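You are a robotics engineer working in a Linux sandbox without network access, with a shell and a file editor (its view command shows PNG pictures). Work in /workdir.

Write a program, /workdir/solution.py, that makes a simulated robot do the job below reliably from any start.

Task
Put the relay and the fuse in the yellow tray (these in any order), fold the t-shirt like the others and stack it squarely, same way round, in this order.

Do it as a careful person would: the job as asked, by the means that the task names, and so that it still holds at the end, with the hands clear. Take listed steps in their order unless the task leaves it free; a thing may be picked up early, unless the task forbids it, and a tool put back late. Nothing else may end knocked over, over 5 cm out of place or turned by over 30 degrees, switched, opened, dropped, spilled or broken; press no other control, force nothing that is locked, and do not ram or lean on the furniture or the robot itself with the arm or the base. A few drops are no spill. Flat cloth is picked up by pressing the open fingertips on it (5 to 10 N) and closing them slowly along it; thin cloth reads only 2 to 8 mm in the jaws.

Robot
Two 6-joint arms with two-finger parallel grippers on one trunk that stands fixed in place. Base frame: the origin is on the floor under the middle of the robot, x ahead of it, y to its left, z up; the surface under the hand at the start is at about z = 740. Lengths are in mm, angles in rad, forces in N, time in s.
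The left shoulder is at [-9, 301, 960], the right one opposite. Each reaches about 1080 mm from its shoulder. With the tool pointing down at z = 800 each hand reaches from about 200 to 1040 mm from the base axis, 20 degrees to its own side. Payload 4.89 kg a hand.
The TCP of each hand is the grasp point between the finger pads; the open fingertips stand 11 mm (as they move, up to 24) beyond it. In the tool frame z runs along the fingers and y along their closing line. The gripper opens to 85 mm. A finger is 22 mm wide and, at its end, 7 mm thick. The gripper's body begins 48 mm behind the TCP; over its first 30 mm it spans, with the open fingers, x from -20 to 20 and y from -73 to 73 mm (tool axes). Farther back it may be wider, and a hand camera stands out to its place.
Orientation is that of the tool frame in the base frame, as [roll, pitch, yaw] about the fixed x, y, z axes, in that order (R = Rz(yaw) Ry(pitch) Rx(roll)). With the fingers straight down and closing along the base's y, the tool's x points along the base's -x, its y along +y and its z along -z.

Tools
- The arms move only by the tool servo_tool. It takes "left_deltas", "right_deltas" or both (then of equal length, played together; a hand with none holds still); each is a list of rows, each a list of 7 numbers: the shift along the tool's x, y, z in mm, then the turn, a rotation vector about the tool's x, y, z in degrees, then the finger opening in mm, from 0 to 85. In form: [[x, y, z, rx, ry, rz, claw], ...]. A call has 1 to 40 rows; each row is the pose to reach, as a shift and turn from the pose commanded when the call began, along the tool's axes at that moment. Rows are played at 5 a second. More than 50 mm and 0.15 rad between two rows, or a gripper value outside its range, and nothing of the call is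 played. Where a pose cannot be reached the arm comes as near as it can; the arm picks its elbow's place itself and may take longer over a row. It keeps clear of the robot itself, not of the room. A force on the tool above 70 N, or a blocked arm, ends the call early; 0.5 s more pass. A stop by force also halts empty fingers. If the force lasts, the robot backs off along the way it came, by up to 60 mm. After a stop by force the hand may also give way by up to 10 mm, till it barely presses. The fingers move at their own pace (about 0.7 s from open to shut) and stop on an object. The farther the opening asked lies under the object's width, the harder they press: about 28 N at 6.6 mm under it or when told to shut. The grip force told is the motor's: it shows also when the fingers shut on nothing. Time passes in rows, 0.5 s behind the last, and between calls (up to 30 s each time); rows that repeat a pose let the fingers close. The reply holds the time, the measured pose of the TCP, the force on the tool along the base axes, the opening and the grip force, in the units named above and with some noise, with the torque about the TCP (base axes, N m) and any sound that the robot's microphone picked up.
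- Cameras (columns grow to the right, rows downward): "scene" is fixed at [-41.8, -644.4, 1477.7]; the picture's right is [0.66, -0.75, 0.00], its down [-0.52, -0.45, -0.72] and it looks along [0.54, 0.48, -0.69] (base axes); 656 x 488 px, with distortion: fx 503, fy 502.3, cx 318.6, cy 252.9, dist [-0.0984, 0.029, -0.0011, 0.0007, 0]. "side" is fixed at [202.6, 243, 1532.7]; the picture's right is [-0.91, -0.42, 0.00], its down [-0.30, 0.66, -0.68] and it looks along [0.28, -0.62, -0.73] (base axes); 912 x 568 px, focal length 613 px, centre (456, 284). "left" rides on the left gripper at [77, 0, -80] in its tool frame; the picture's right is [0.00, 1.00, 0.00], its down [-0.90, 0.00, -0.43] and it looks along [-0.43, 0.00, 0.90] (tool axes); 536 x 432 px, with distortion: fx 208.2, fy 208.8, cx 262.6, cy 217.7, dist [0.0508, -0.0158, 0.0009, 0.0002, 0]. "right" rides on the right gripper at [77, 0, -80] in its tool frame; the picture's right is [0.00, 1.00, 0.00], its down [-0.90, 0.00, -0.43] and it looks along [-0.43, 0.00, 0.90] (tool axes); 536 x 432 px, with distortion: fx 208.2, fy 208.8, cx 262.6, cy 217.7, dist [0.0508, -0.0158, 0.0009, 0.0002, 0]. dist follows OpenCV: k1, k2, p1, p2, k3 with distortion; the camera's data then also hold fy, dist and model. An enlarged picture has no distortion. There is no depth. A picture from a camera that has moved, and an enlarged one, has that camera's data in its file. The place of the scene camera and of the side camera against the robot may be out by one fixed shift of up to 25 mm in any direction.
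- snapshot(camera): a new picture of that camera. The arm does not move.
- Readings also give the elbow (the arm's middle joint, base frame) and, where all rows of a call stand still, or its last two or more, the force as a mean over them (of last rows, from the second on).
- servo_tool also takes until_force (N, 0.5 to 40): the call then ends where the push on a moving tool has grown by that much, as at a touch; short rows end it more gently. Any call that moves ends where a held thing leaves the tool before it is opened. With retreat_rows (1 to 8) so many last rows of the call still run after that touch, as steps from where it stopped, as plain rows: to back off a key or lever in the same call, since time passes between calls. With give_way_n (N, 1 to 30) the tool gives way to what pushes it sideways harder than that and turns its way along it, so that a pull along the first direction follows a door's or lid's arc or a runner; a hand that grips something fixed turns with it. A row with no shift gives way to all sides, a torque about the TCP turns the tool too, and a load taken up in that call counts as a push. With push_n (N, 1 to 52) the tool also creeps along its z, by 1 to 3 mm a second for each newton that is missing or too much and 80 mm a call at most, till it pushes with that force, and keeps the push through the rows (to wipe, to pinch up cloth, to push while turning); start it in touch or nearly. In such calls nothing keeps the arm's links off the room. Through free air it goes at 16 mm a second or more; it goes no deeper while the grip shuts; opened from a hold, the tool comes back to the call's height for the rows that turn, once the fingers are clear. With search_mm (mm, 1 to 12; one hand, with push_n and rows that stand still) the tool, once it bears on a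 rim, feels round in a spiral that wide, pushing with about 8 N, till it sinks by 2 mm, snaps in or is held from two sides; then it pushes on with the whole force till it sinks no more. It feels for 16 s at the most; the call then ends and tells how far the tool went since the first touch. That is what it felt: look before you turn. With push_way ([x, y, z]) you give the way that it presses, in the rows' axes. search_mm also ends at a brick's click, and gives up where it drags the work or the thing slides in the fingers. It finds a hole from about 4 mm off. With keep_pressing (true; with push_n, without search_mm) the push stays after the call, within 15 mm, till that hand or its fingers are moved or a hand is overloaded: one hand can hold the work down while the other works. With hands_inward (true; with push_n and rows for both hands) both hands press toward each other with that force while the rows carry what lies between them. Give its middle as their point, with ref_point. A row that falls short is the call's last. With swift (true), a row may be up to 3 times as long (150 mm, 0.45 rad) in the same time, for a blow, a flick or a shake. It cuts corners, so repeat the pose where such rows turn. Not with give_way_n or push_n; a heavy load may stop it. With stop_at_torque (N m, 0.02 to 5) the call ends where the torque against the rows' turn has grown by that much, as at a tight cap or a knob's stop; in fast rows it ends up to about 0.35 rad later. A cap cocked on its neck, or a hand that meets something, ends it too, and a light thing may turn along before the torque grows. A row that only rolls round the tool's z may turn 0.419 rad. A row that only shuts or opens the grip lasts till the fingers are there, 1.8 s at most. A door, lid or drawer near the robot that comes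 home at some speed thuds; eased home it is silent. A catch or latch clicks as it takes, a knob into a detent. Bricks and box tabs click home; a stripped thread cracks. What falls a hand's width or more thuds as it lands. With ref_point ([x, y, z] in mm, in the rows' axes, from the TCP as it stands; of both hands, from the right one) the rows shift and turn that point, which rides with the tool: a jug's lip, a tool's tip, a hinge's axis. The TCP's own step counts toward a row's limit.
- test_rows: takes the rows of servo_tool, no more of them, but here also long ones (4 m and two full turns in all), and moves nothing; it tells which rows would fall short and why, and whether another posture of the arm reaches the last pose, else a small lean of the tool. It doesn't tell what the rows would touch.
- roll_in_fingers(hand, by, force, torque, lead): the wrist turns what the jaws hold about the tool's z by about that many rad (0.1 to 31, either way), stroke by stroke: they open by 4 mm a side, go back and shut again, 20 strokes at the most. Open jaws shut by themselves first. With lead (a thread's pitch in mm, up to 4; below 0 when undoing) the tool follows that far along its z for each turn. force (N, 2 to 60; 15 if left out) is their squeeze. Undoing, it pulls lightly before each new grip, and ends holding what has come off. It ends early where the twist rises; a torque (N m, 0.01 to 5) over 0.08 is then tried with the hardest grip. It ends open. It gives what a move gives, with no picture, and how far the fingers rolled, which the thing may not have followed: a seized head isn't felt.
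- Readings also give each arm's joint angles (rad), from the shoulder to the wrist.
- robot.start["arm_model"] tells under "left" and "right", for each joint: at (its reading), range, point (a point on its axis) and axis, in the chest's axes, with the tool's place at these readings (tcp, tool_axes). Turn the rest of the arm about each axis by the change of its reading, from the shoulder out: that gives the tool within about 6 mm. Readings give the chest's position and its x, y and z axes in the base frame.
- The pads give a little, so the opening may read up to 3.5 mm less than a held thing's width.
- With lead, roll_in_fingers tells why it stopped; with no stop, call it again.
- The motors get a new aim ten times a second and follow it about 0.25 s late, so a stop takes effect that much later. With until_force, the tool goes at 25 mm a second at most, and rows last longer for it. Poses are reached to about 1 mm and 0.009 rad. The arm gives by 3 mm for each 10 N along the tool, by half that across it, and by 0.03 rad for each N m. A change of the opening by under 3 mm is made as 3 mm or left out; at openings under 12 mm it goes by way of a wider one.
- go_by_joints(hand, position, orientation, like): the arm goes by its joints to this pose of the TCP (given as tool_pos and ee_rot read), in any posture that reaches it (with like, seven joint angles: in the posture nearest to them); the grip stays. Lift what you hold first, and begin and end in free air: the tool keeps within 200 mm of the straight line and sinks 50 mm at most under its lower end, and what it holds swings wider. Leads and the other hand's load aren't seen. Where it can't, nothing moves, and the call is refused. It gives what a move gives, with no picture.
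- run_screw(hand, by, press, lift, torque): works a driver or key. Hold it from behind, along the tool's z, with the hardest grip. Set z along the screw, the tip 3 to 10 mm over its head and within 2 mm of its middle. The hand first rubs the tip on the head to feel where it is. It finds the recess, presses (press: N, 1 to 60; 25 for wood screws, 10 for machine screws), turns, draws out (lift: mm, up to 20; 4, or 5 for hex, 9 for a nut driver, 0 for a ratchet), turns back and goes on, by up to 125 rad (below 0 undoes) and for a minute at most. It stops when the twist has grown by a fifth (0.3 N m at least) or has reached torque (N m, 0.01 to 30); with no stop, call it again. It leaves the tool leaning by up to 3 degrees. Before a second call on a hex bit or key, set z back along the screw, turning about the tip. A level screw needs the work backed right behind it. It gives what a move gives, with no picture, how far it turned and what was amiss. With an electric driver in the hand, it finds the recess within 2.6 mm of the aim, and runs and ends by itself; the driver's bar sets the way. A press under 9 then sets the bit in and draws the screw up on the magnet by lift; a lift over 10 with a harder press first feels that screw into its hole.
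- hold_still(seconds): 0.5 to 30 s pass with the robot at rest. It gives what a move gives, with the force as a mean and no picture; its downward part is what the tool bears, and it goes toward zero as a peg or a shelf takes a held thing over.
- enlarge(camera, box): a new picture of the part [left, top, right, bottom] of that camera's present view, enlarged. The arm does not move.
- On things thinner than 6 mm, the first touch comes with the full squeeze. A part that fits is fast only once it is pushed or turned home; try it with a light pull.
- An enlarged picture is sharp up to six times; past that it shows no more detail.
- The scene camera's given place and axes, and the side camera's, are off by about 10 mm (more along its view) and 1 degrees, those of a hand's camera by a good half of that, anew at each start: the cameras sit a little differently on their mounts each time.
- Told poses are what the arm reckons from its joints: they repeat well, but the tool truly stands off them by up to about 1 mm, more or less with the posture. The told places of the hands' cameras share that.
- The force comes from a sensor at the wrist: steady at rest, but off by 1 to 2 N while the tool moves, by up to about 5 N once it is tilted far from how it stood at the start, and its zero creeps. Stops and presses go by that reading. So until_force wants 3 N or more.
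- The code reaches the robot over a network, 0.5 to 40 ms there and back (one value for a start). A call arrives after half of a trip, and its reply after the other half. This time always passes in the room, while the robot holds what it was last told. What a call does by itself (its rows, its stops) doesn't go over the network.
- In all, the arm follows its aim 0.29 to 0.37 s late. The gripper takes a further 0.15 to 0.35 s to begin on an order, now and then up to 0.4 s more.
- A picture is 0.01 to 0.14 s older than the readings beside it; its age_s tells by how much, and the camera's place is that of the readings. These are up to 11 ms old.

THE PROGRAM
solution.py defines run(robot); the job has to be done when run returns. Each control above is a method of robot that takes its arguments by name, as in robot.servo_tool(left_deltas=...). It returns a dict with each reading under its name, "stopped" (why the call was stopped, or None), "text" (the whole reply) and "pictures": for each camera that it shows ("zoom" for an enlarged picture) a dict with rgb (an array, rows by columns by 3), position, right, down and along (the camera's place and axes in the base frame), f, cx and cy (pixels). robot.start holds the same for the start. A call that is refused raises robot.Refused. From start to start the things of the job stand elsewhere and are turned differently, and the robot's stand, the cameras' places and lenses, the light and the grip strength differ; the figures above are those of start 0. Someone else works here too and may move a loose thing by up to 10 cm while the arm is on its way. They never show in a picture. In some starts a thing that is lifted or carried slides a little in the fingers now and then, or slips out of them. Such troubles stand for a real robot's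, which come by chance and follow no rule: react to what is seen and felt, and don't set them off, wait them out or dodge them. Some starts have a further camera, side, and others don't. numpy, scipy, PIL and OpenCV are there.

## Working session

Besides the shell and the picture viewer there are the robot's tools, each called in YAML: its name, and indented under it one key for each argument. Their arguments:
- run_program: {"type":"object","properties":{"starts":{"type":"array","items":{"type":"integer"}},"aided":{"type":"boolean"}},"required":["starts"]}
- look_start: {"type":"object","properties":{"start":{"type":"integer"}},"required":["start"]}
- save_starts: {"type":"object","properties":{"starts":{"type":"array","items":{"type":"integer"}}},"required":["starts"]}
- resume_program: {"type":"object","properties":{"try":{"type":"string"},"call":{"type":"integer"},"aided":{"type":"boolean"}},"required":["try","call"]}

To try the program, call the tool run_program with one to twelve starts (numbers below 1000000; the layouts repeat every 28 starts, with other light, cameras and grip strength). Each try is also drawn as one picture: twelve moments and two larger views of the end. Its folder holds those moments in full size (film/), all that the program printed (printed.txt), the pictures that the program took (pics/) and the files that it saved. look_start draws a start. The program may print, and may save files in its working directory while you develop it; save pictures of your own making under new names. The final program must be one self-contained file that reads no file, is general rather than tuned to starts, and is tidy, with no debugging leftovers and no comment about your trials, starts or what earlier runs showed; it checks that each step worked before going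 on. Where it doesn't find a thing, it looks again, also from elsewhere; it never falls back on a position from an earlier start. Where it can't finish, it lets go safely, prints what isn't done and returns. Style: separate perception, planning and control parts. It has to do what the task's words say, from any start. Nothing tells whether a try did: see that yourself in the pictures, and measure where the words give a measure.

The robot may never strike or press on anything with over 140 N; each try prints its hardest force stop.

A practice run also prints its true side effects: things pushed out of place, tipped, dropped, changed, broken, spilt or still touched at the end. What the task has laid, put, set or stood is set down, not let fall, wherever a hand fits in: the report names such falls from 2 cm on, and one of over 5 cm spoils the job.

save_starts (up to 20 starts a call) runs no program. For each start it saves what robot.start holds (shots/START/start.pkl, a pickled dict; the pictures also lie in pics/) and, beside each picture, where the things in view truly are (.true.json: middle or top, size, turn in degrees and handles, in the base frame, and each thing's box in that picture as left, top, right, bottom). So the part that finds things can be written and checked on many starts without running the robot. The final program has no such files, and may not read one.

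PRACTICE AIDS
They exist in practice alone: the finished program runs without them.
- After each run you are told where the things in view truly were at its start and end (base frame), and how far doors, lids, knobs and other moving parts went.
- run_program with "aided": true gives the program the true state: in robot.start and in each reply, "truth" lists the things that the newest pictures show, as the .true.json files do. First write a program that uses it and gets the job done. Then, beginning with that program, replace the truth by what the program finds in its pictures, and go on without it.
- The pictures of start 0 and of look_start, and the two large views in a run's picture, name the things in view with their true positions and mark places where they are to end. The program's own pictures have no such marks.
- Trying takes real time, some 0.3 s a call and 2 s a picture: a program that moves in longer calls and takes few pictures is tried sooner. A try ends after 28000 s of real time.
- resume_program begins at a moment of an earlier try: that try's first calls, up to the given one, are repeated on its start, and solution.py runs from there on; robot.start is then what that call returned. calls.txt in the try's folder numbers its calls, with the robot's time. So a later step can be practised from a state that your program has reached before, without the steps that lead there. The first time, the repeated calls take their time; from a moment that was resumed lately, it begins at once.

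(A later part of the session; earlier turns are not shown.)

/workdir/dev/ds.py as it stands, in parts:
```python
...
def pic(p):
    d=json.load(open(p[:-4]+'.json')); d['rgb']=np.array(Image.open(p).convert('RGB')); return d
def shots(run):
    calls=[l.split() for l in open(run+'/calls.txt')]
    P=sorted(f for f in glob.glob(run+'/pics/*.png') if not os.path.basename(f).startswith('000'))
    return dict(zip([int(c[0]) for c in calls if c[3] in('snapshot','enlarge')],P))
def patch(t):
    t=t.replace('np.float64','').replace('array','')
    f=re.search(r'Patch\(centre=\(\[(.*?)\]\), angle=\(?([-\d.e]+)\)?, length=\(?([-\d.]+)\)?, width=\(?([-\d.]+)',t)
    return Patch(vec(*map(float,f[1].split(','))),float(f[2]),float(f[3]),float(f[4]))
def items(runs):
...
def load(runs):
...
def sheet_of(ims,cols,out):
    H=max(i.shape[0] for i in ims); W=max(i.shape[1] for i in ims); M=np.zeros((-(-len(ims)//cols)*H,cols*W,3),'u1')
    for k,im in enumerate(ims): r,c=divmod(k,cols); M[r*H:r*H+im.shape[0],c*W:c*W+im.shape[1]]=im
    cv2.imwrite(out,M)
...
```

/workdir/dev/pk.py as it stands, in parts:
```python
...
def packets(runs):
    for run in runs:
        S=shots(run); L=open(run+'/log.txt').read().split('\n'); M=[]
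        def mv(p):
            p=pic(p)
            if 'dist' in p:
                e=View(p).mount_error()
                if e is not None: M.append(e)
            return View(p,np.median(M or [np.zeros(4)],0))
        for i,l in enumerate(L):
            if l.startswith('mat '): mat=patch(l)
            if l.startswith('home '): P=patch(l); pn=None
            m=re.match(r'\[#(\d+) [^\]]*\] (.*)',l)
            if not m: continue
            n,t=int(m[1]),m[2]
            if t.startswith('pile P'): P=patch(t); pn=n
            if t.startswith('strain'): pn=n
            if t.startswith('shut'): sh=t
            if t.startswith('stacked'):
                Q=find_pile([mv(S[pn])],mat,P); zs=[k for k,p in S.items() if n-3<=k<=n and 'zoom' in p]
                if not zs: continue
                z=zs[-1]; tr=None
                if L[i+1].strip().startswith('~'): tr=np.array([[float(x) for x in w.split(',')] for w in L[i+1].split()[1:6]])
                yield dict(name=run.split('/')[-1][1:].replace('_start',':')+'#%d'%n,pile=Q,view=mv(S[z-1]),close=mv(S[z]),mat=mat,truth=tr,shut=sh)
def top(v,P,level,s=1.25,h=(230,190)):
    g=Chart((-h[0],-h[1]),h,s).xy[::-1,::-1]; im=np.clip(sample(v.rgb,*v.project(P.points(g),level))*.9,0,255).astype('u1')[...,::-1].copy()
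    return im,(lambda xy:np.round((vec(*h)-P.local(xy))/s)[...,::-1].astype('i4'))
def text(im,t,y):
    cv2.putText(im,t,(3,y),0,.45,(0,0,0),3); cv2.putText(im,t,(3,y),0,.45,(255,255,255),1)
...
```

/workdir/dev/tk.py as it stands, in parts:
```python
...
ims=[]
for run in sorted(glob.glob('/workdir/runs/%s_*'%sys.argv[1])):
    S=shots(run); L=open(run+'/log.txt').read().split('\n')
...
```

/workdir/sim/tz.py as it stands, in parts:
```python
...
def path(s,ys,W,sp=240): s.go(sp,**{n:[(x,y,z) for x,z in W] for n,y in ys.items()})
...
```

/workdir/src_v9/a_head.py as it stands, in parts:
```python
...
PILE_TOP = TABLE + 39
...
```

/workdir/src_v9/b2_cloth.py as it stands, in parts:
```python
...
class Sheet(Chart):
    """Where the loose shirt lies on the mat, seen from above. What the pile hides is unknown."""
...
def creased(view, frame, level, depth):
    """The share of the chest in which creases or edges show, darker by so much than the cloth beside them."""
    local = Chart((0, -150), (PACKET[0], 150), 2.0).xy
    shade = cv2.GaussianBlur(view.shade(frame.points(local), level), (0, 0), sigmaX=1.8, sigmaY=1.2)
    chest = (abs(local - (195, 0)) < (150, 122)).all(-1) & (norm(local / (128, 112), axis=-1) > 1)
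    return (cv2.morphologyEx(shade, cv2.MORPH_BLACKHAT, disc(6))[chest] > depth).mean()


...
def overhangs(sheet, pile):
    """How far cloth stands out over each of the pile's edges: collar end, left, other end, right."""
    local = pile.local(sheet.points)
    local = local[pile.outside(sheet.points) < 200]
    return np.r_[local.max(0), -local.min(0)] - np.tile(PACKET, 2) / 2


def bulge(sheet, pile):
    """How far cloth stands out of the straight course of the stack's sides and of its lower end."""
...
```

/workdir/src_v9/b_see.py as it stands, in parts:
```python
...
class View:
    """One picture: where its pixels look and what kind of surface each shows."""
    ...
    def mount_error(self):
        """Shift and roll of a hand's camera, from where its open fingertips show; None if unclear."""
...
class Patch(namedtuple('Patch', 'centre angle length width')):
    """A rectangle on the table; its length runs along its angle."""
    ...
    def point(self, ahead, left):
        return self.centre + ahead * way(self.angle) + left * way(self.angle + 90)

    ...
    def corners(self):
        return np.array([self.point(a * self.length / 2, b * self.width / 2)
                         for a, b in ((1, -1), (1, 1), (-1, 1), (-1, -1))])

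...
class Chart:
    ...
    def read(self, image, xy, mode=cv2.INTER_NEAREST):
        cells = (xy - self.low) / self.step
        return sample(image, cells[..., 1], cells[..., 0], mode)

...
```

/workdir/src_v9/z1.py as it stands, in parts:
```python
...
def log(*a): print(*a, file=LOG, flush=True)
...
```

```bash
cd /workdir; cat src/b_see.py; W=170 dev/l2.sh 022 121 124 116 | cut -c1-170
```

```text
# ======================================================================================
# Perception: pictures and things
# ======================================================================================
UNKNOWN, MAT, CLOTH, YELLOW, RED, PALE = range(6)
MAT_COLOUR = vec(110, 145, 185)
# Outline of an open fingertip in its hand's camera (across and down, per unit of depth), and its depth.
FINGER = np.array([[0.496, 0.251], [0.46, 0.203], [0.39, 0.203], [0.363, 0.316], [0.37, 0.357], [0.415, 0.459]])
FINGER_DEPTH = 112.0
# Left half of the outline of a folded shirt, from its collar to its lower end.
FOLDED = np.array([(161.0, 35), (172, 72), (150, 88), (139, 136), (-173, 134)])


def sample(image, u, v, mode=cv2.INTER_LINEAR):
    """The image at the given columns and rows, in an array of any shape."""
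    flat = np.zeros((2, -(-u.size // 1024) * 1024), np.float32)
    flat[:, :u.size] = u.ravel(), v.ravel()
    values = cv2.remap(image, flat[0].reshape(-1, 1024), flat[1].reshape(-1, 1024), mode)
    return values.reshape(flat.shape[1], -1)[:u.size].reshape(u.shape + image.shape[2:])


def along_outline(corners, step, closed=True):
    """Evenly spaced points on a polygon, with the normals that point to the right of its course."""
    points, normals = [], []
    for a, b in zip(corners, np.roll(corners, -1, 0) if closed else corners[1:]):
        count = max(1, int(round(norm(b - a) / step)))
        points.append(a + np.outer((np.arange(count) + 0.5) / count, b - a))
        normals.append(np.tile(-across(unit(b - a)), (count, 1)))
    return np.vstack(points), np.vstack(normals)


def polish(cost, guess, steps):
    """The nearest minimum of a cost."""
    simplex = guess + np.vstack([0 * steps, np.diag(steps)])
    return minimize(cost, guess, method='Nelder-Mead', options=dict(initial_simplex=simplex, xatol=0.2, fatol=1e-3)).x


def disc(radius):
    return cv2.getStructuringElement(cv2.MORPH_ELLIPSE, (2 * int(radius) + 1,) * 2)


def grown(mask, radius):
    return (cv2.dilate if radius > 0 else cv2.erode)(mask.astype(np.uint8), disc(abs(radius))) > 0


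def blobs(mask, least):
    """The connected parts of a mask that have at least so many pixels, largest first."""
    count, labels, stats, _ = cv2.connectedComponentsWithStats(mask.astype(np.uint8))
    order = sorted(range(1, count), key=lambda i: -stats[i, cv2.CC_STAT_AREA])
    return [labels == i for i in order if stats[i, cv2.CC_STAT_AREA] >= least]


class View:
    """One picture: where its pixels look and what kind of surface each shows."""

    def __init__(self, picture, mount=(0.0, 0.0, 0.0, 0.0)):
        self.axes = np.array([picture[k] for k in ('right', 'down', 'along')], float)
        self.position = vec(*picture['position']) + vec(*mount[:3]) @ self.axes
        self.axes = Rotation.from_rotvec([0, 0, -mount[3]]).as_matrix() @ self.axes
        self.lens = np.array([[picture['f'], 0, picture['cx']],
                              [0, picture.get('fy', picture['f']), picture['cy']], [0, 0, 1]])
        self.dist = vec(*picture.get('dist', np.zeros(5)))
        rgb = cv2.GaussianBlur(np.asarray(picture['rgb'], np.float32), (0, 0), 0.6)
        blue = (rgb[..., 2] > 1.15 * rgb[..., 0]) & (rgb[..., 2] > 70)
        self.rgb = rgb * (MAT_COLOUR / np.median(rgb[blue], 0) if blue.mean() > 0.03 else np.ones(3)).astype('f4')
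        hue, sat, self.value = cv2.split(cv2.cvtColor(self.rgb / 255, cv2.COLOR_RGB2HSV))
        hue, lit, glare = (hue + 90) % 360 - 90, self.value > 0.2, rgb[..., 0] > 0.95 * rgb[..., 0].max()
        yellowest = np.select([glare & (sat > 0.43), sat > 0.54], [37, 31], 26)
        self.kind = np.select([(hue > 190) & (hue < 235) & (sat > 0.24) & (self.value > 0.3),
                               (hue > 9) & (hue < yellowest) & (sat > 0.42) & lit,
                               (hue > 40) & (hue < 70) & (sat > np.where(self.value > 0.95, 0.36, 0.5)) & lit,
                               (hue > -30) & (hue < 5) & (sat > 0.38) & lit,
                               (sat <= 0.24) & (self.value > 0.55)], [MAT, CLOTH, YELLOW, RED, PALE]).astype(np.uint8)

    def pixels(self, x, y):
        k1, k2, p1, p2, k3 = self.dist.tolist()
        r2 = np.minimum(x * x + y * y, 4.0)
        bulge = 1 + r2 * (k1 + r2 * (k2 + r2 * k3))
        return ((x * bulge + 2 * p1 * x * y + p2 * (r2 + 2 * x * x)) * self.lens[0, 0] + self.lens[0, 2],
                (y * bulge + 2 * p2 * x * y + p1 * (r2 + 2 * y * y)) * self.lens[1, 1] + self.lens[1, 2])

    def project(self, xy, z):
        local = (xy - self.position[:2]) @ self.axes[:, :2].T + np.multiply.outer(z - self.position[2], self.axes[:, 2])
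        depth = np.maximum(local[..., 2], 1e-3)
        return self.pixels(np.clip(local[..., 0] / depth, -9, 9), np.clip(local[..., 1] / depth, -9, 9))

    def kinds(self, xy, z):
        return sample(self.kind, *self.project(xy, z), cv2.INTER_NEAREST)

    def shade(self, xy, z):
        return np.log(sample(self.rgb[..., 1], *self.project(xy, z)) + 5)

    def shows(self, xy, z):
        return sample(np.ones_like(self.kind), *self.project(xy, z), cv2.INTER_NEAREST) > 0

    def rays(self, mask):
        pixels = np.argwhere(mask)[:, None, ::-1].astype(np.float64)
        flat = cv2.undistortPoints(np.ascontiguousarray(pixels), self.lens, self.dist)[:, 0]
        return np.c_[flat, np.ones(len(flat))] @ self.axes

    def on_level(self, mask, z):
        """Where the marked pixels meet a level plane."""
        rays = self.rays(mask)
        return self.position[:2] + rays[:, :2] * (z - self.position[2]) / np.minimum(rays[:, 2:], -0.05)

    def mount_error(self):
        """Shift and roll of a hand's camera, from where its open fingertips show; None if unclear."""
        steps = np.arange(-0.11, 0.11, 0.002)
        shifts = np.stack(np.meshgrid(steps, steps), -1).reshape(-1, 1, 2)
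        found = []
        for side in (-1, 1):
            points, normals = (a * (side, 1) for a in along_outline(FINGER, 0.012, closed=False))
            dark, light = (sample(self.value, *self.pixels(*np.moveaxis(points + shifts + s * normals, -1, 0)))
                           for s in (0.008, -0.008))
            score = np.tanh((light - dark) / 0.2).mean(1) - 0.5 * dark.mean(1)
            if score.max() < 0.45:
                return None
            found.append(shifts[score > score.max() - 0.02].mean((0, 1)))
        middle, spread = (found[0] + found[1]) / 2, (found[1] - found[0]) / 0.8
        shift = FINGER_DEPTH * vec(-middle[0] - 0.28 * spread[1], 0.28 * spread[0] - middle[1], spread[0])
        return np.r_[shift, -spread[1]]


class Patch(namedtuple('Patch', 'centre angle length width')):
    """A rectangle on the table; its length runs along its angle."""

    def local(self, xy):
        return (xy - self.centre) @ np.array([way(self.angle), way(self.angle + 90)]).T

    def point(self, ahead, left):
        return self.centre + ahead * way(self.angle) + left * way(self.angle + 90)

    def points(self, local):
        return self.centre + local @ np.array([way(self.angle), way(self.angle + 90)])

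    def outside(self, xy):
        """How far points lie outside of it; negative inside."""
        return (abs(self.local(xy)) - vec(self.length, self.width) / 2).max(-1)

    def nearest(self, xy, margin):
        """The nearest point that lies inside by a margin."""
        half = vec(self.length, self.width) / 2 - margin
        return self.point(*np.clip(self.local(xy), -half, half))

    def corners(self):
        return np.array([self.point(a * self.length / 2, b * self.width / 2)
                         for a, b in ((1, -1), (1, 1), (-1, 1), (-1, -1))])

    @staticmethod
    def around(points):
        centre, (a, b), angle = cv2.minAreaRect(points.astype(np.float32))
        return Patch(vec(*centre), wrap(angle + 90 * (b > a), 180), max(a, b), min(a, b))


class Chart:
    """A level grid over a part of the table."""

    def __init__(self, low, high, step):
        self.low, self.step = vec(*low), step
        self.xy = np.stack(np.meshgrid(*(np.arange(a, b, step) for a, b in zip(low, high)), indexing='ij'), -1)

    def read(self, image, xy, mode=cv2.INTER_NEAREST):
        cells = (xy - self.low) / self.step
        return sample(image, cells[..., 1], cells[..., 0], mode)

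    @classmethod
    def over(cls, patch, margin, step):
        return cls(patch.corners().min(0) - margin, patch.corners().max(0) + margin, step)

    def outline(self, mask):
        """The outer border of a mask, counter-clockwise."""
        found = cv2.findContours(mask.astype(np.uint8), cv2.RETR_EXTERNAL, cv2.CHAIN_APPROX_NONE)[0]
        return self.low + self.step * max(found, key=len)[:, 0, ::-1]


def find_mat(views):
    """The blue mat, whose edges run along the base's axes."""
    chart = Chart((0, -1700), (1600, 1100), 5.0)
    parts = blobs(grown(grown(np.any([v.kinds(chart.xy, TABLE) == MAT for v in views], 0), -2), 5), 6000)
    if not parts:
        return None
    rows, columns = (np.flatnonzero(n > 0.25 * n.max())[[0, -1]] for n in (parts[0].sum(1), parts[0].sum(0)))
    low, high = chart.xy[rows[0] + 3, columns[0] + 3], chart.xy[rows[1] - 3, columns[1] - 3]
    return Patch((low + high) / 2, 0.0, *(high - low))


def find_tray(views, mat):
    """The tray's rim, from the view that shows it best."""
    found = []
    for view in views:
        for part in blobs(view.kind == YELLOW, 300)[:3]:
            rim = Patch.around(view.on_level(part, TABLE + 27))
            cut = part[[0, -1]].any() or part[:, [0, -1]].any()
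            if not cut and mat.outside(rim.centre) < 120 and 145 < rim.length < 215 and 110 < rim.width < 175:
                found.append((norm(view.position[:2] - rim.centre), rim))
    return min(found, key=lambda f: f[0])[1] if found else None


def find_parts(view, name, mat):
    """All that may be the relay or the fuse, as (flaw, outline), best first."""
    kind, ground = view.kind, np.isin(view.kind, (MAT, YELLOW))
    redness = (view.rgb[..., 0] - view.rgb[..., 1]) / (view.rgb.sum(-1) + 30)
    enclosed = grown(grown(ground, 22), -23)
    seeds = [kind == RED, np.isin(kind, (RED, CLOTH))] if name == 'relay' else [grown(grown((kind == PALE) & enclosed, -1), 1)]
    seeds.append(grown(grown(~ground & enclosed, -2), 2))
    found = []
    for part in (p for mask in seeds for p in blobs(grown(grown(mask, 2), -2), 14)[:40]):
        if part.sum() > 9000 or part[[0, -1]].any() or part[:, [0, -1]].any():
            continue
        hull = cv2.convexHull(np.ascontiguousarray(np.argwhere(part)[:, ::-1]).astype(np.int32))
        part = cv2.fillConvexPoly(np.zeros(kind.shape, np.uint8), hull, 1) > 0
        points = view.on_level(part, TABLE + (19 if name == 'relay' else 23))
        box = Patch.around(points)._replace(centre=points.mean(0))
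        if mat.outside(box.centre) > 60 or not (13 < box.width < 55 and box.length < 95):
            continue
        near = grown(part, 2 + 0.12 * np.sqrt(part.sum()))
        ring = near & ~grown(part, 1)
        grey = (kind == UNKNOWN) & (view.value < 0.38) & (abs(redness) < 0.03)
        red = (redness[part] > 0.08).mean()
        flaw = 3 * grey[near].mean() + 0.5 * (1 - ground[ring].mean()) + (kind[ring] == CLOTH).mean()
        if name == 'relay':
            flaw += abs(box.width - 30) / 25 + 4 * max(0, 0.4 - red) + 0.5 * ((kind[part] == PALE).mean() < 0.02)
        else:
            flaw += abs(box.width - 23) / 20 + 4 * red + 2 * max(0, 0.5 - (kind[part] == PALE).mean())
            flaw += 6 * np.isin(kind[grown(part, 2)], (RED, CLOTH)).mean()
        if flaw < 0.75:
            found.append((flaw + norm(box.centre - view.position[:2]) / 2000, box))
    return sorted(found, key=lambda f: f[0])


def occupied(view, xy):
    """Whether a small part covers a spot of the mat; this tells in the hand's shadow too."""
    rgb = sample(view.rgb, *view.project(Chart(xy - 6, xy + 7, 3.0).xy, TABLE + 22))
    return (rgb[..., 2] < 1.3 * rgb[..., 0]).mean() > 0.8


def find_pile(views, mat, guess=None, level=PILE_TOP):
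    """The folded shirts: where their outline has cloth inside and none around it. It points about the way of a guess."""
    chart = Chart.over(guess or mat, 170, 3.0)
    kinds = [v.kinds(chart.xy, level) for v in views]
    bare = np.any([k == MAT for k in kinds], 0)
    cloth = np.any([k == CLOTH for k in kinds], 0) & ~bare
    bare |= ~cloth & np.any([v.shows(chart.xy, level) for v in views], 0)
    depth = ndimage.distance_transform_edt(grown(grown(cloth, 3), -3)) * chart.step
    if guess:
        depth *= norm(chart.xy - guess.centre, axis=-1) < 160
    if depth.max() < 0.4 * PACKET[1]:
        return None
    field = cv2.GaussianBlur(cloth.astype('f4') - bare, (0, 0), 2.0)
    points, normals = along_outline(np.vstack([FOLDED, FOLDED[::-1] * (1, -1)]), 12.0)
    probes = points + np.multiply.outer([6, 14, 30, -6, -14, -30], normals)

    def misfit(p):
        values = chart.read(field, Patch(p[:2], p[2], *PACKET).points(probes), cv2.INTER_LINEAR)
        return (values[:3].mean() - values[3:].mean()) / 2

    seeds = chart.xy[depth > 0.85 * depth.max()]
    angles = guess.angle + np.arange(-80, 81, 10) if guess else np.arange(0, 360, 10)
    tries = [np.r_[xy, a] for xy in seeds[::len(seeds) // 25 + 1] for a in angles]
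    best = min((polish(misfit, p, vec(10, 10, 3)) for p in sorted(tries, key=misfit)[:5]), key=misfit)
    return Patch(best[:2], wrap(best[2]), *PACKET) if misfit(best) < (-0.45 if guess else -0.62) else None


def collar_first(view, pile):
    """The pile, pointing to the end at which its collar shows."""
    def pattern(sense):
        shade = view.shade(pile.points(Chart((60, -80), (150, 80), 2.0).xy * (sense, 1)), PILE_TOP)
        return np.percentile(cv2.GaussianBlur(shade, (0, 0), 8) - cv2.GaussianBlur(shade, (0, 0), 1.5), 95)

    return pile if 1.3 * pattern(1) > pattern(-1) else pile._replace(angle=wrap(pile.angle + 180))


class Floor(Chart):
    """How much room each spot has to the wall and to what stands on the mat or left of it, the tray apart."""

    def __init__(self, views, mat, tray):
        half = vec(mat.length, mat.width) / 2
        super().__init__(mat.centre - half - 400, mat.centre + half + 400, 4.0)
        ahead, left = np.moveaxis(self.xy - mat.centre - half, -1, 0)
        free = np.any([np.isin(v.kinds(self.xy, TABLE), (MAT, CLOTH)) for v in views], 0)
        seen = np.any([v.shows(self.xy, TABLE) for v in views], 0)
        taken = grown(grown(seen & ~free & (mat.outside(self.xy) < -20) & (tray.outside(self.xy) > 30), -4), 4)
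        colour = np.log(sample(views[0].rgb, *views[0].project(self.xy, TABLE)) + 5)
        tone = colour - np.median(colour[(abs(left - 55) < 25) & (abs(ahead + half[0]) < 250)], 0)
        plain = (abs(tone[..., 1]) < 0.22) & (abs(tone[..., 0] - tone[..., 2]) < 0.11)
        taken |= ~plain & ~free & (left > 30) & (tray.outside(self.xy) > 30)
        self.room = ndimage.distance_transform_edt(~taken & (ahead < 0)).astype('f4') * self.step

    def __call__(self, xy):
        return self.read(self.room, xy)
== 121
[#6 t=3.6 r9] DONE the whole job |
[#34 t=41.5 r73] DONE putting the relay and the fuse in the tray |
[#39 t=45.2 r80] berth ([875., 410.]), 0.0 |
[#43 t=53.0 r93] tray held | L 682 158 773 -84 0 0 F0,-0,0 g2.7
[#45 t=56.1 r100] tray set | L 875 348 773 0 0 0 F0,-1,2 g2.7
[#49 t=61.3 r109] tray ([873.3, 410.4]), -0.5 |
[#49 t=61.3 r109] DONE setting the tray aside |
[#54 t=65.7 r119] collar 0.36 45801 ([ 828.3, -370.1]), (84.8) |
[#58 t=75.3 r351] TROUBLE a move was cut short: stopped in row 9 (left hand): the force on the tool passed its limit at 70 N (the readings are from after the stop); the c
th = self.take_end(OTHER[holder], self.lay_end(holder, 1100 if left > 0 else 1180))
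WHY [('left', (-41.0), [770.0, -260.0, 1486.0, -33.0, 76.0, -55.0, 0.0], 'low', (381.0), 'wall', (443.0)), ('right', (151.0), [611.0, -489.0, 1183.0, 67.0, 4.0, 17.0, 85.
[#64 t=85.9 r618] collar 0.35 65610 ([ 617.6, -157.3]), (62.6) |
 stop 69 stopped in row 10 (left hand): the held thing left the tool; the commanded pose is now the measured one
[#70 t=103.4 r998] TROUBLE a move was cut short: stopped in row 10 (left hand): the held thing left the tool; the commanded pose is now the measured one | L 662 -195 1544
^
[#75 t=110.6 r1052] collar 0.40 67401 ([ 791.3, -140.7]), (-148.3) |
[#113 t=169.3 r2320] collar 0.64 178065 ([875.3, 109.4]), (-140.4) |
[#113 t=169.3 r2320] flank 0.27 82 |
[#113 t=169.3 r2320] anew 0.64 -140 corner 0.47 [828.4 167.3] |
[#113 t=169.3 r2320] tip right |
[#134 t=202.3 r2910] collar 0.48 127404 ([616.1, 261. ]), (-114.0) |
[#134 t=202.3 r2910] anew 0.48 -114 corner 0.69 [894.2 -6.7] |
[#134 t=202.3 r2910] tip left |
[#155 t=235.5 r3612] collar 0.54 182133 ([ 660.1, -433.7]), (113.0) |
[#156 t=235.5 r3613] F False 0 None |
 stop 162 stopped in row 8 (right hand): the force on the tool changed by as much as was asked; the commanded pose now lies on the row's line, as far along as t
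[#170 t=258.6 r3917] collar 0.63 264519 ([ 704.6, -388. ]), (88.7) |
[#171 t=258.6 r3918] F True 0 [-18. 12.] |
[#185 t=282.6 r4173] collar 0.60 264006 ([ 758.6, -427.3]), (89.8) |
[#186 t=282.6 r4174] F True 0 [ 0. -9.] |
[#186 t=282.6 r4174] flat? 1.0 [672. 672. 672.] [221. 221.] [-186.5 -209. ] crease 0.041 |
[#199 t=307.2 r4405] tucked 0 ([ 765.6, -127.3]), (91.5) [364.5 363. 363. ] crease 0.075 was [363. 364.5 360. ] neck [ 3. -24.] |
[#220 t=363.2 r4498] tucked 0 ([ 764.3, -118.7]), (92.0) [360. 360. 360.] crease 0.101 was [361.5 361.5 358.5] neck [ 0. -9.] |
[#237 t=387.4 r4822] stacked [-0.9 -4.2 2.8 4.7] bulge 6 neck [-9. 0.] crease 0.006 |
[#237 t=387.4 r4822] DONE folding and stacking the shirt |
[#259 t=441.5 r5083] DONE putting the pile back |
[#259 t=441.5 r5083] DONE folding and stacking the shirt |
[#265 t=452.8 r5099] tray held | L 873 348 773 -1 0 0 F0,-0,0 g2.7
[#267 t=455.9 r5107] tray set | L 682 158 773 -84 0 0 F-0,0,-1 g2.7
[#271 t=461.7 r5115] tray ([741. , 162.4]), -84.0 |
[#271 t=461.7 r5115] DONE putting the tray back |
[#273 t=462.6 r5117] DONE keeping the relay and the fuse in the tray |
[#275 t=465.5 r5121] DONE drawing the hands back |
[#276 t=465.5 r5122] END |
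== 124
[#6 t=3.9 r9] DONE the whole job |
[#34 t=42.7 r73] DONE putting the relay and the fuse in the tray |
[#39 t=46.9 r82] berth ([940., 425.]), 0.0 |
[#43 t=54.0 r93] tray held | L 787 191 773 0 0 0 F-1,-0,1 g2.9
[#45 t=56.9 r101] tray set | L 940 362 773 0 0 0 F0,-0,-1 g2.9
[#49 t=62.6 r109] tray ([939. , 424.1]), 0.1 |
[#49 t=62.6 r109] DONE setting the tray aside |
[#63 t=85.2 r150] collar 0.35 48213 ([ 816.8, -302.7]), (78.7) |
[#106 t=153.4 r1532] collar 0.43 198162 ([ 595.8, -383.6]), (91.7) |
[#106 t=153.4 r1532] flank 0.42 68 |
[#120 t=176.6 r1973] collar 0.45 236826 ([ 673.6, -355.7]), (74.9) |
[#121 t=176.6 r1975] F False 0 None |
[#135 t=199.9 r2394] collar 0.44 229815 ([ 647.7, -320.4]), (85.1) |
[#135 t=199.9 r2395] anew 0.38 -93 corner 0.85 [907.5 273.7] |
[#135 t=199.9 r2395] tip left |
[#156 t=234.2 r2940] collar 0.51 190773 ([ 575.1, -401.5]), (108.4) |
[#157 t=234.2 r2941] F False 0 None |
 stop 162 stopped in row 12 (right hand): the held thing left the tool; the commanded pose is now the measured one
[#163 t=245.0 r3119] TROUBLE a move was cut short: stopped in row 12 (right hand): the held thing left the tool; the commanded pose is now the measured one | L 589 308 89
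))[:2]
[#171 t=261.1 r3401] collar 0.40 83205 ([ 493.8, -219.4]), (50.4) |
[#171 t=261.1 r3401] tip right |
[#192 t=295.7 r3925] collar 0.61 198063 ([726.4, 241.6]), (-130.1) |
[#192 t=295.7 r3925] flank 0.29 111 |
[#192 t=295.7 r3926] anew 0.61 -130 corner 0.47 [ 875.4 -185.4] |
[#192 t=295.7 r3926] tip right |
[#214 t=331.1 r4331] collar 0.72 195498 ([ 796.3, -288.1]), (129.8) |
[#215 t=331.1 r4332] F True 0 [3. 6.] |
[#229 t=355.1 r4607] collar 0.61 279135 ([ 704.8, -384.3]), (86.9) |
[#230 t=355.1 r4609] F True 0 [12. 9.] |
[#230 t=355.1 r4609] flat? 1.0 [681. 688.5 688.5] [219.5 228.5] [-203. -206.] crease 0.010 |
[#244 t=379.4 r4835] tucked 0 ([710.4, -74.9]), (89.5) [366. 363. 364.5] crease 0.118 was [360. 364.5 370.5] neck [18. 3.] |
[#261 t=422.9 r4903] tucked 0 ([707.7, -74. ]), (89.6) [364.5 363. 363. ] crease 0.119 was [366. 366. 363.] neck [12. -6.] |
[#283 t=456.3 r5324] stacked [ -3.7 -1.4 -10. 12.9] bulge 5 neck [0. 9.] crease 0.000 |
[#283 t=456.3 r5324] DONE folding and stacking the shirt |
[#321 t=546.8 r5729] DONE putting the pile back |
[#321 t=546.8 r5729] DONE folding and stacking the shirt |
[#327 t=556.2 r5744] tray held | L 939 361 773 0 0 0 F0,0,1 g2.9
[#329 t=559.1 r5752] tray set | L 787 190 773 0 0 0 F4,7,13 g3.2
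[#333 t=565.7 r5763] tray ([790.4, 253.2]), 0.4 |
[#333 t=565.7 r5763] DONE putting the tray back |
[#335 t=566.6 r5765] DONE keeping the relay and the fuse in the tray |
[#337 t=569.6 r5769] DONE drawing the hands back |
[#338 t=569.6 r5770] END |
== 116
[#6 t=4.3 r10] DONE the whole job |
[#34 t=42.7 r74] DONE putting the relay and the fuse in the tray |
[#39 t=46.6 r82] berth ([765., 390.]), 0.0 |
[#43 t=53.8 r94] tray held | L 486 124 773 5 0 0 F-0,-0,1 g2.7
[#45 t=57.4 r102] tray set | L 765 328 773 0 0 0 F-1,-0,-1 g2.7
[#49 t=63.1 r111] tray ([764.4, 391.7]), -0.1 |
[#49 t=63.1 r111] DONE setting the tray aside |
[#54 t=69.0 r122] collar 0.36 43740 ([ 654.6, -298. ]), (101.4) |
[#89 t=124.0 r1533] collar 0.48 129555 ([ 523.3, -262.2]), (142.4) |
[#89 t=124.0 r1534] anew 0.48 142 corner 0.81 [684.4 32.2] |
[#89 t=124.0 r1534] tip left |
[#109 t=155.4 r2098] collar 0.43 205416 ([540.5, 216.2]), (-121.0) |
[#109 t=155.4 r2098] flank 0.44 64 |
[#122 t=179.2 r2501] collar 0.44 172116 ([ 601.5, -268.5]), (48.2) |
[#122 t=179.2 r2502] anew 0.44 48 corner 0.51 [840.9 310.6] |
[#122 t=179.2 r2502] tip right |
[#143 t=211.4 r3008] collar 0.44 173754 ([419.9, 271. ]), (-109.0) |
[#143 t=211.4 r3008] anew 0.44 -109 corner 0.83 [729.1 36.6] |
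[#143 t=211.4 r3008] tip left |
[#163 t=244.5 r3726] collar 0.48 203094 ([ 458.8, -408.3]), (108.6) |
[#163 t=244.5 r3726] flank 0.41 55 |
[#163 t=244.5 r3726] anew 0.48 109 corner 0.74 [710.2 69.6] |
[#163 t=244.5 r3727] tip left |
[#183 t=277.3 r4147] collar 0.46 207945 ([570.3, 174.7]), (-126.7) |
[#183 t=277.3 r4147] flank 0.32 38 |
[#183 t=277.3 r4147] anew 0.46 -127 corner 0.58 [ 709.2 -255. ] |
[#183 t=277.3 r4147] tip right |
[#204 t=311.7 r4580] collar 0.51 142578 ([482.7, 227.6]), (-121.4) |
[#204 t=311.7 r4580] anew 0.51 -121 corner 0.42 [566.4 152.4] |
[#204 t=311.7 r4581] tip right |
[#225 t=345.5 r4959] collar 0.67 190269 ([ 599.2, -215.7]), (143.4) |
[#226 t=345.5 r4960] F False 0 None |
[#226 t=345.5 r4960] side None |
[#226 t=345.5 r4960] anew 0.67 143 corner 0.65 [681.5 187.4] |
[#226 t=345.5 r4960] tip right |
[#246 t=378.1 r5267] collar 0.70 218079 ([ 647.4, -305.7]), (132.1) |
[#247 t=378.1 r5268] F True 0 [ 6. -3.] |
[#261 t=401.1 r5537] collar 0.66 291537 ([ 609.7, -395.7]), (83.2) |
[#262 t=401.1 r5542] F True 0 [ 12. -12.] |
[#262 t=401.1 r5542] flat? 1.0 [663. 678. 667.5] [251. 243.5] [-185. -174.5] crease 0.005 |
[#275 t=425.1 r5766] tucked 0 ([649.1, -84.3]), (90.0) [363. 363. 363.] crease 0.007 was [363. 363. 363.] neck [ 9. -12.] |
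[#292 t=469.6 r5842] tucked 0 ([648.9, -84.8]), (89.8) [363. 363. 364.5] crease 0.006 was [364.5 363. 363. ] neck [ 9. -12.] |
[#315 t=505.9 r6237] stacked [-5. -6.7 -7.6 6.8] bulge 5 neck [ 0. 15.] crease 0.000 |
[#315 t=505.9 r6237] DONE folding and stacking the shirt |
[#329 t=541.6 r6443] DONE putting the pile back |
[#329 t=541.6 r6443] DONE folding and stacking the shirt |
[#335 t=553.9 r6461] tray held | L 765 328 773 0 0 0 F0,-0,0 g2.7
[#337 t=557.4 r6468] tray set | L 486 122 773 5 0 0 F0,0,-1 g2.7
[#341 t=563.1 r6475] tray ([480.2, 186. ]), 5.8 |
[#341 t=563.1 r6475] DONE putting the tray back |
[#343 t=564.1 r6477] DONE keeping the relay and the fuse in the tray |
[#345 t=567.0 r6481] DONE drawing the hands back |
[#346 t=567.0 r6482] END |
```

```bash
cd /workdir; sed -n 54,64p runs/022_start121/calls.txt | cut -c1-260; grep -n -A14 'stop 57\|stop 58' runs/022_start121/log.txt | cut -c1-420 | head -50; cat runs/022_start121/printed.txt | cut -c1-300; grep -n -B3 -A14 'passed its limit' runs/021_start109/log.txt | cut -c1-420 | head -60; ls runs/022_start121 runs/022_start121/film
```

```text
54 65.8 s snapshot
55 69.5 s servo_tool
56 73.0 s servo_tool
57 75.3 s servo_tool
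58 75.3 s snapshot
59 78.8 s servo_tool
60 81.3 s servo_tool
61 83.8 s hold_still
62 85.9 s servo_tool
63 85.9 s snapshot
64 85.9 s snapshot
15:   stop 57 stopped in row 9 (left hand): the force on the tool passed its limit at 70 N (the readings are from after the stop); the commanded pose is now the mea
16-[#58 t=75.3 real=351] TROUBLE a move was cut short: stopped in row 9 (left hand): the force on the tool passed its limit at 70 N (the readings are from after the stop); the commanded pose is now the measured one | L 678 -202 1486 -33 56 -41 F-1,0,-3 g5.6
17-th = self.take_end(OTHER[holder], self.lay_end(holder, 1100 if left > 0 else 1180))
18-                                          ~~~~~~~~~~~~^^^^^^^^^^^^^^^^^^^^^^^^^^^^^^^^^^^^
19-  File "solution.py", line 1693, in lay_end
20-    self.hands.move(*[legs] if together else [{other: legs[other]}, {hand: legs[hand]}], speed=600)
21-    ~~~~~~~~~~~~~~~^^^^^^^^^^^^^^^^^^^^^^^^^^^^^^^^^^^^^^^^^^^^^^^^^^^^^^^^^^^^^^^^^^^^^^^^^^^^^^^^
22-  File "solution.py", line 2131, in move2
23-    try: _move(s, *legs, **k)
24-         ~~~~~^^^^^^^^^^^^^^^
25-  File "solution.py", line 1169, in move
26-    self.run(*stages)
27-    ~~~~~~~~^^^^^^^^^
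28-  File "solution.py", line 1153, in run
29-    raise Trouble('a move was cut short: %s' % why)
The shirt needs another try: a move was cut short: stopped in row 9 (left hand): the force on the tool passed its limit at 70 N (the readings are from after the stop); the commanded pose is now the measured one.
The shirt needs another try: a move was cut short: stopped in row 10 (left hand): the held thing left the tool; the commanded pose is now the measured one.
100-[#217 t=316.7 real=4683] flat? 0.5 [664.5 678.  684. ] [227.  228.5] [-189.5 -203. ] crease 0.025 |
101-[#217 t=316.7 real=4683] tuck 37 {'short': 0} {'right': ([ 330.3, -170. ,  762.9,   -1.7,   -2. ,    0.1,   44. ]), 'left': ([ 702.5, -180.8,  762.5,   -1.7,    0. ,   -0. ,   44. ])} |
102-[#219 t=320.4 real=4706] down | L 702 -181 763 -2 0 -0 F-1,0,6 g43.9 R 330 -170 763 -2 -2 0 F1,0,17 g46.3
103:   stop 220 stopped in row 9 (right hand): the force on the tool passed its limit at 70 N (the readings are from after the stop); the commanded pose is now the me
104:[#221 t=323.2 real=4760] TROUBLE a move was cut short: stopped in row 9 (right hand): the force on the tool passed its limit at 70 N (the readings are from after the stop); the commanded pose is now the measured one | L 702 -198 767 -1 -0 0 F-0,0,2 g3.1 R 337 -196 766 -2 -1 -0 F-2,-1,6 g3.6
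105-py", line 1612, in pinch_pair
106-    self.pinch(held, {h: 0.6 * unit(held[OTHER[h]][:2] - p[:2]) + inward for h, p in held.items()}, thickness)
107-    ~~~~~~~~~~^^^^^^^^^^^^^^^^^^^^^^^^^^^^^^^^^^^^^^^^^^^^^^^^^^^^^^^^^^^^^^^^^^^^^^^^^^^^^^^^^^^^^^^^^^^^^^^^
108-  File "solution.py", line 1599, in pinch
109-    self.shut(towards)
110-    ~~~~~~~~~^^^^^^^^^
111-  File "solution.py", line 2085, in shut2
112-    def shut2(s, *a, **k): note('down'); _shut(s, *a, **k); note('shut')
113-                                         ~~~~~^^^^^^^^^^^^
114-  File "solution.py", line 1592, in shut
115-    self.hands.run(rows)
116-    ~~~~~~~~~~~~~~^^^^^^
117-  File "solution.py", line 1138, in run
118-    raise Trouble('a move was cut short: %s' % why)
119:<run_path>.Trouble: a move was cut short: stopped in row 9 (right hand): the force on the tool passed its limit at 70 N (the readings are from after the stop); the commanded pose is now the measured one
120-
121-[#226 t=331.9 real=4873] collar 0.51 269982 Patch(centre=([ 532.9, -532.9]), angle=(86.50904689192014), length=0, width=0) |
122-[#227 t=331.9 real=4875] face True 0.0452 |
123-[#227 t=331.9 real=4875] side 548 |
124-[#227 t=331.9 real=4875] slope 68 room 64 |
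125-[#230 t=337.3 real=4909] down | L 741 83 763 -93 -0 -0 F-1,0,5 g43.2 R 699 -463 761 -93 -0 -0 F-2,-0,7 g43.7
126-[#231 t=339.7 real=4951] shut | L 720 85 767 -93 -0 -0 F1,-0,2 g3.6 R 677 -461 765 -93 -0 -0 F1,-0,4 g3.6
127-[#235 t=346.9 real=5092] hung2 0.0 548 618 | L 299 165 1341 -93 0 0 F-0,-2,-1 g3.6 R 263 -455 1341 -93 -5 9 F1,2,-0 g3.6
128-[#237 t=350.2 real=5158] laid | L 729 165 776 -93 0 0 F-0,-2,0 g3.6 R 691 -452 776 -93 0 0 F-0,1,1 g3.6
129-[#241 t=354.9 real=5200] collar 0.62 286839 Patch(centre=([ 542. , -512.9]), angle=(89.00781456451509), length=0, width=0) |
130-[#242 t=354.9 real=5201] face True 0.0385 |
131-[#242 t=354.9 real=5201] flat? 0.0 [670.5 681.  684. ] [237.5 216.5] [-186.5 -195.5] crease 0.068 |
132-[#242 t=354.9 real=5201] side 500 |
133-[#242 t=354.9 real=5201] slope 68 room 41 |
runs/022_start121:
calls.txt
film
film.png
log.txt
n00.jpg
n01.jpg
n02.jpg
n03.jpg
n04.jpg
n05.jpg
n06.jpg
n07.jpg
n08.jpg
n09.jpg
n10.jpg
n11.jpg
n12.jpg
n13.jpg
n14.jpg
n15.jpg
n16.jpg
n17.jpg
n18.jpg
n19.jpg
n20.jpg
n21.jpg
pics
printed.txt
solution.py

runs/022_start121/film:
00_0s.png
01_36s.png
02_73s.png
03_103s.png
04_132s.png
05_183s.png
06_244s.png
07_293s.png
08_353s.png
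09_382s.png
10_430s.png
11_466s.png
```

```bash
cd /workdir; python3 - <<'E'
import sys; sys.path.insert(0,'/workdir/dev')
from ds import *
run='/workdir/runs/022_start121'; S=shots(run); print({k:os.path.basename(v) for k,v in S.items() if 50<k<75})
for k in (58,70): print({a:b for a,b in json.load(open(S[k][:-4]+'.json')).items()})
fs=[S[58],run+'/film/02_73s.png',S[70],run+'/pics/000_side.png']
ims=[cv2.imread(f) for f in fs]; print([None if i is None else i.shape for i in ims])
ims=[cv2.resize(i,(780,560)) if i is not None else np.zeros((560,780,3),'u1') for i in ims]
cv2.imwrite('view/a.jpg',np.vstack([np.hstack(ims[:2]),np.hstack(ims[2:])]))
E
sed -n 1,16p runs/022_start121/log.txt | cut -c1-500; grep -n 'WHY' -A3 runs/022_start121/log.txt | cut -c1-600; ls runs/022_start121/pics | head -90 | tr '\n' ' '
```

```text
{51: '061_right.png', 53: '064_left.png', 54: '065_right.png', 58: '070_scene.png', 63: '076_left.png', 64: '077_right.png', 70: '086_scene.png', 74: '091_left.png'}
{'position': [1004.2, -519.2, 1391.6], 'right': [0.7405, 0.672, 0.0], 'down': [0.4332, -0.4774, -0.7645], 'along': [-0.5138, 0.5661, -0.6446], 'f': 508.7, 'cx': 318.6, 'cy': 252.9, 'fy': 508.0, 'dist': [-0.0984, 0.029, -0.0011, 0.0007, 0], 'model': 'radial', 'age_s': 0.089}
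{'position': [1004.2, -519.2, 1391.6], 'right': [0.7405, 0.672, 0.0], 'down': [0.4332, -0.4774, -0.7645], 'along': [-0.5138, 0.5661, -0.6446], 'f': 508.7, 'cx': 318.6, 'cy': 252.9, 'fy': 508.0, 'dist': [-0.0984, 0.029, -0.0011, 0.0007, 0], 'model': 'radial', 'age_s': 0.086}
[(488, 656, 3), (400, 640, 3), (488, 656, 3), (568, 912, 3)]
mat Patch(centre=array([ 895. , -247.5]), angle=0.0, length=np.float64(680.0), width=np.float64(1195.0)) 
tray Patch(centre=array([742.2, 162.3]), angle=-84.47938346862793, length=166.68292236328125, width=131.26187133789062) 
pile Patch(centre=array([ 808.9, -642.5]), angle=np.float64(5.219393872369238), length=372.0, width=286.0)
[#6 t=3.6 real=9] DONE the whole job |
   stop 16 stopped in row 8 (left hand): the force on the tool changed by as much as was asked; the commanded pose now lies on the row's line, as far along as th
   stop 30 stopped in row 7 (left hand): the force on the tool changed by as much as was asked; the commanded pose now lies on the row's line, as far along as th
[#34 t=41.5 real=73] DONE putting the relay and the fuse in the tray |
[#39 t=45.2 real=80] berth Patch(centre=([875., 410.]), angle=0.0, length=169.37054443359375, width=129.0616455078125) |
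[#43 t=53.0 real=93] tray held | L 682 158 773 -84 0 0 F0,-0,0 g2.7
[#45 t=56.1 real=100] tray set | L 875 348 773 0 0 0 F0,-1,2 g2.7
[#49 t=61.3 real=109] tray Patch(centre=([873.3, 410.4]), angle=-0.5431365966796875, length=170.6124725341797, width=130.20095825195312) |
[#49 t=61.3 real=109] DONE setting the tray aside |
home Patch(centre=array([ 813.3, -641.2]), angle=np.float64(4.8555131333772295), length=372.0, width=286.0)
[#54 t=65.7 real=119] collar 0.36 45801 Patch(centre=([ 828.3, -370.1]), angle=(84.8630561968784), length=0, width=0) |
   stop 57 stopped in row 9 (left hand): the force on the tool passed its limit at 70 N (the readings are from after the stop); the commanded pose is now the mea
[#58 t=75.3 real=351] TROUBLE a move was cut short: stopped in row 9 (left hand): the force on the tool passed its limit at 70 N (the readings are from after the stop); the commanded pose is now the measured one | L 678 -202 1486 -33 56 -41 F-1,0,-3 g5.6
32:WHY [('left', np.float64(-41.0), [770.0, -260.0, 1486.0, -33.0, 76.0, -55.0, 0.0], 'low', np.float64(381.0), 'wall', np.float64(443.0)), ('right', np.float64(151.0), [611.0, -489.0, 1183.0, 67.0, 4.0, 17.0, 85.0], 'low', np.float64(480.0), 'wall', np.float64(560.0))] 264.0 [[770.0, -260.0, 1486.0, -33.0, 76.0, -55.0, 0.0], [611.0, -489.0, 1183.0, 67.0, 4.0, 17.0, 85.0]]
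33-[#64 t=85.9 real=618] collar 0.35 65610 Patch(centre=([ 617.6, -157.3]), angle=(62.64738614331232), length=0, width=0) |
34-   stop 69 stopped in row 10 (left hand): the held thing left the tool; the commanded pose is now the measured one
35-[#70 t=103.4 real=998] TROUBLE a move was cut short: stopped in row 10 (left hand): the held thing left the tool; the commanded pose is now the measured one | L 662 -195 1544 -25 64 -48 F-1,1,-2 g0.0
000_left.json 000_left.png 000_right.json 000_right.png 000_scene.json 000_scene.png 000_side.json 000_side.png 002_left.json 002_left.png 003_right.json 003_right.png 005_left.json 005_left.png 006_right.json 006_right.png 009_left.json 009_left.png 011_left.json 011_left.png 016_left.json 016_left.png 024_left.json 024_left.png 026_left.json 026_left.png 028_left.json 028_left.png 033_left.json 033_left.png 041_left.json 041_left.png 043_left.json 043_left.png 044_right.json 044_right.png 046_left.json 046_left.png 052_side.json 052_side.png 054_side.json 054_side.png 059_left.json 059_left.png 061_right.json 061_right.png 064_left.json 064_left.png 065_right.json 065_right.png 070_scene.json 070_scene.png 076_left.json 076_left.png 077_right.json 077_right.png 086_scene.json 086_scene.png 091_left.json 091_left.png 092_right.json 092_right.png 100_side.json 100_side.png 102_right.json 102_right.png 103_scene.json 103_scene.png 105_right.json 105_right.png 106_scene.json 106_scene.png 108_right.json 108_right.png 109_scene.json 109_scene.png 117_side.json 117_side.png 119_left.json 119_left.png 120_scene.json 120_scene.png 128_side.json 128_side.png 130_scene.json 130_scene.png 133_left.json 133_left.png 134_right.json 134_right.png 
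```

View /workdir/view/a.jpg

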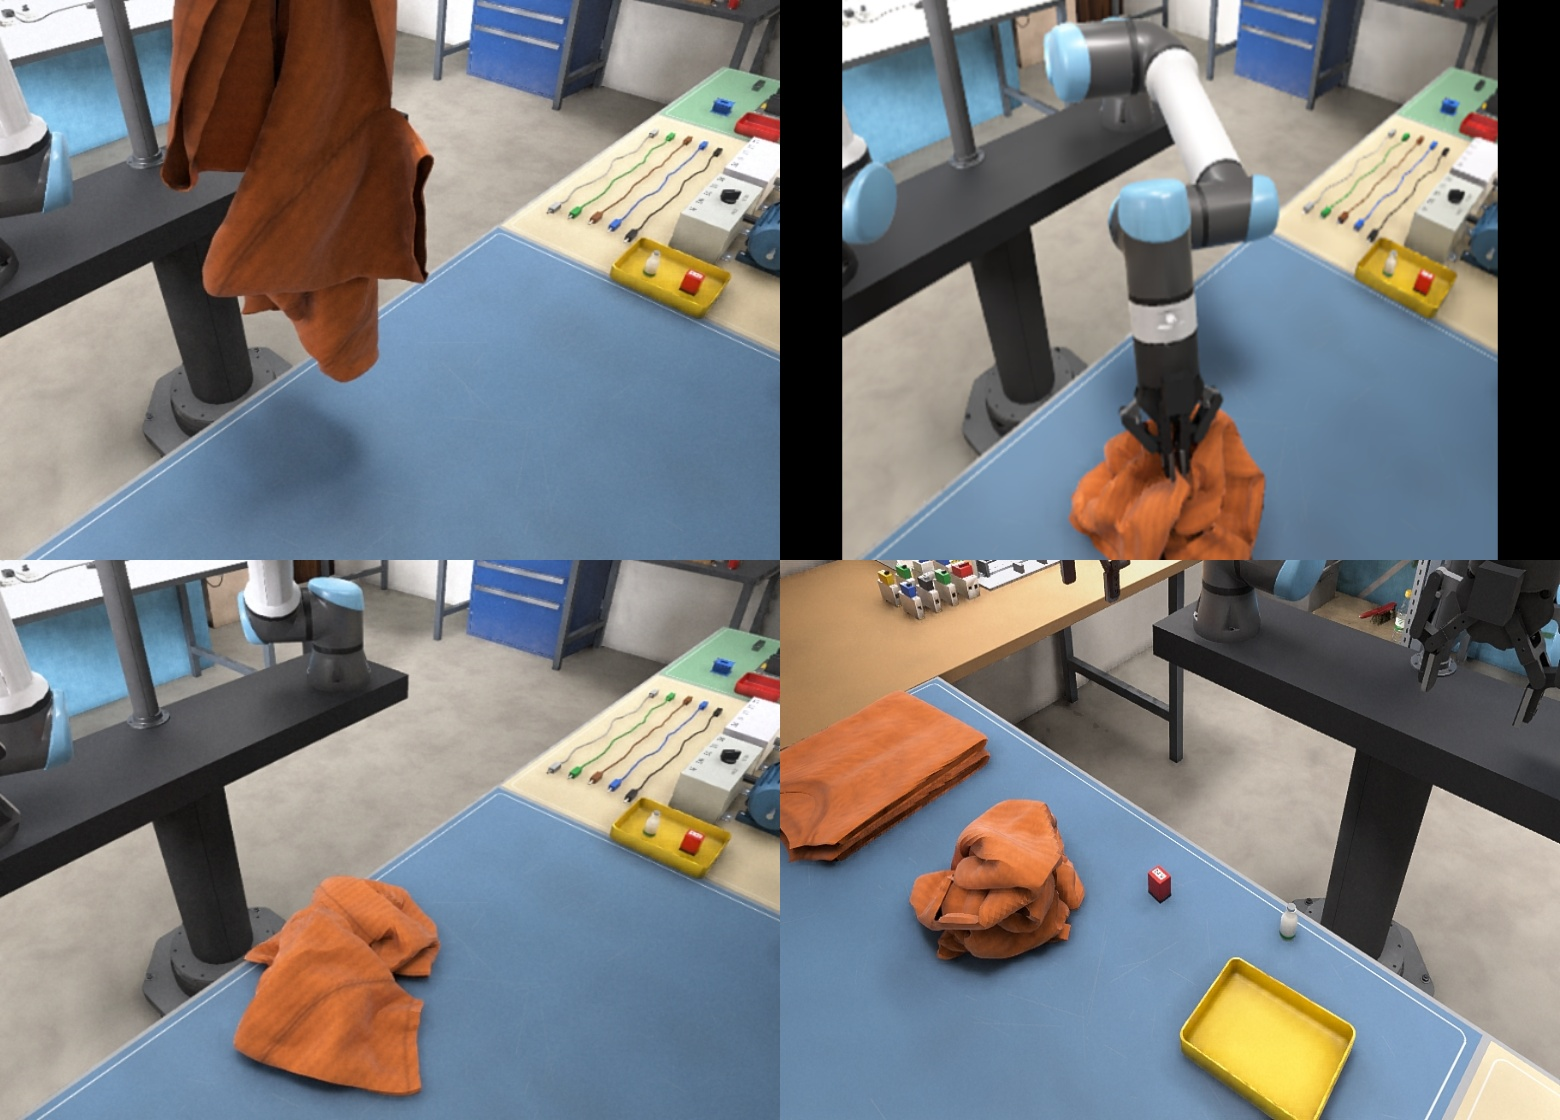

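```bash
cd /workdir; cat > dev/pk5.py <<'E'
import sys; sys.path.insert(0,'/workdir/dev')
from pk import *
ims=[]
for run in sorted(glob.glob('/workdir/runs/%s_*'%sys.argv[1])):
    S=shots(run); L=open(run+'/log.txt').read().split('\n')
    for l in L:
        if l.startswith('mat '): mat=patch(l)
        m=re.match(r'\[#(\d+) [^\]]*\] (.*)',l)
        if m and m[2].startswith('pile P'): P=patch(m[2]); n=int(m[1])
    p=pic(S[n]); e=View(p).mount_error(); v=View(p,np.zeros(4) if e is None else e)
    im,px=top(v,P,PILE_TOP+12,1.25,(225,200)); cv2.polylines(im,[px(P._replace(length=345,width=272).corners())],True,(0,255,0),1)
    sh=Sheet([v],mat._replace(length=1100,width=1500),None,PILE_TOP+10); fr=Patch(P.point(186,0),P.angle+180,0,0)
    text(im,'%s %s b%.0f c%.3f'%(run[-3:],overhangs(sh,P).round().astype(int),bulge(sh,P),creased(v,fr,PILE_TOP+14,.11)),14); ims.append(im)
sheet_of(ims,4,'/workdir/view/a.jpg')
E
python3 dev/pk5.py 022
```

```text
(no output)
```

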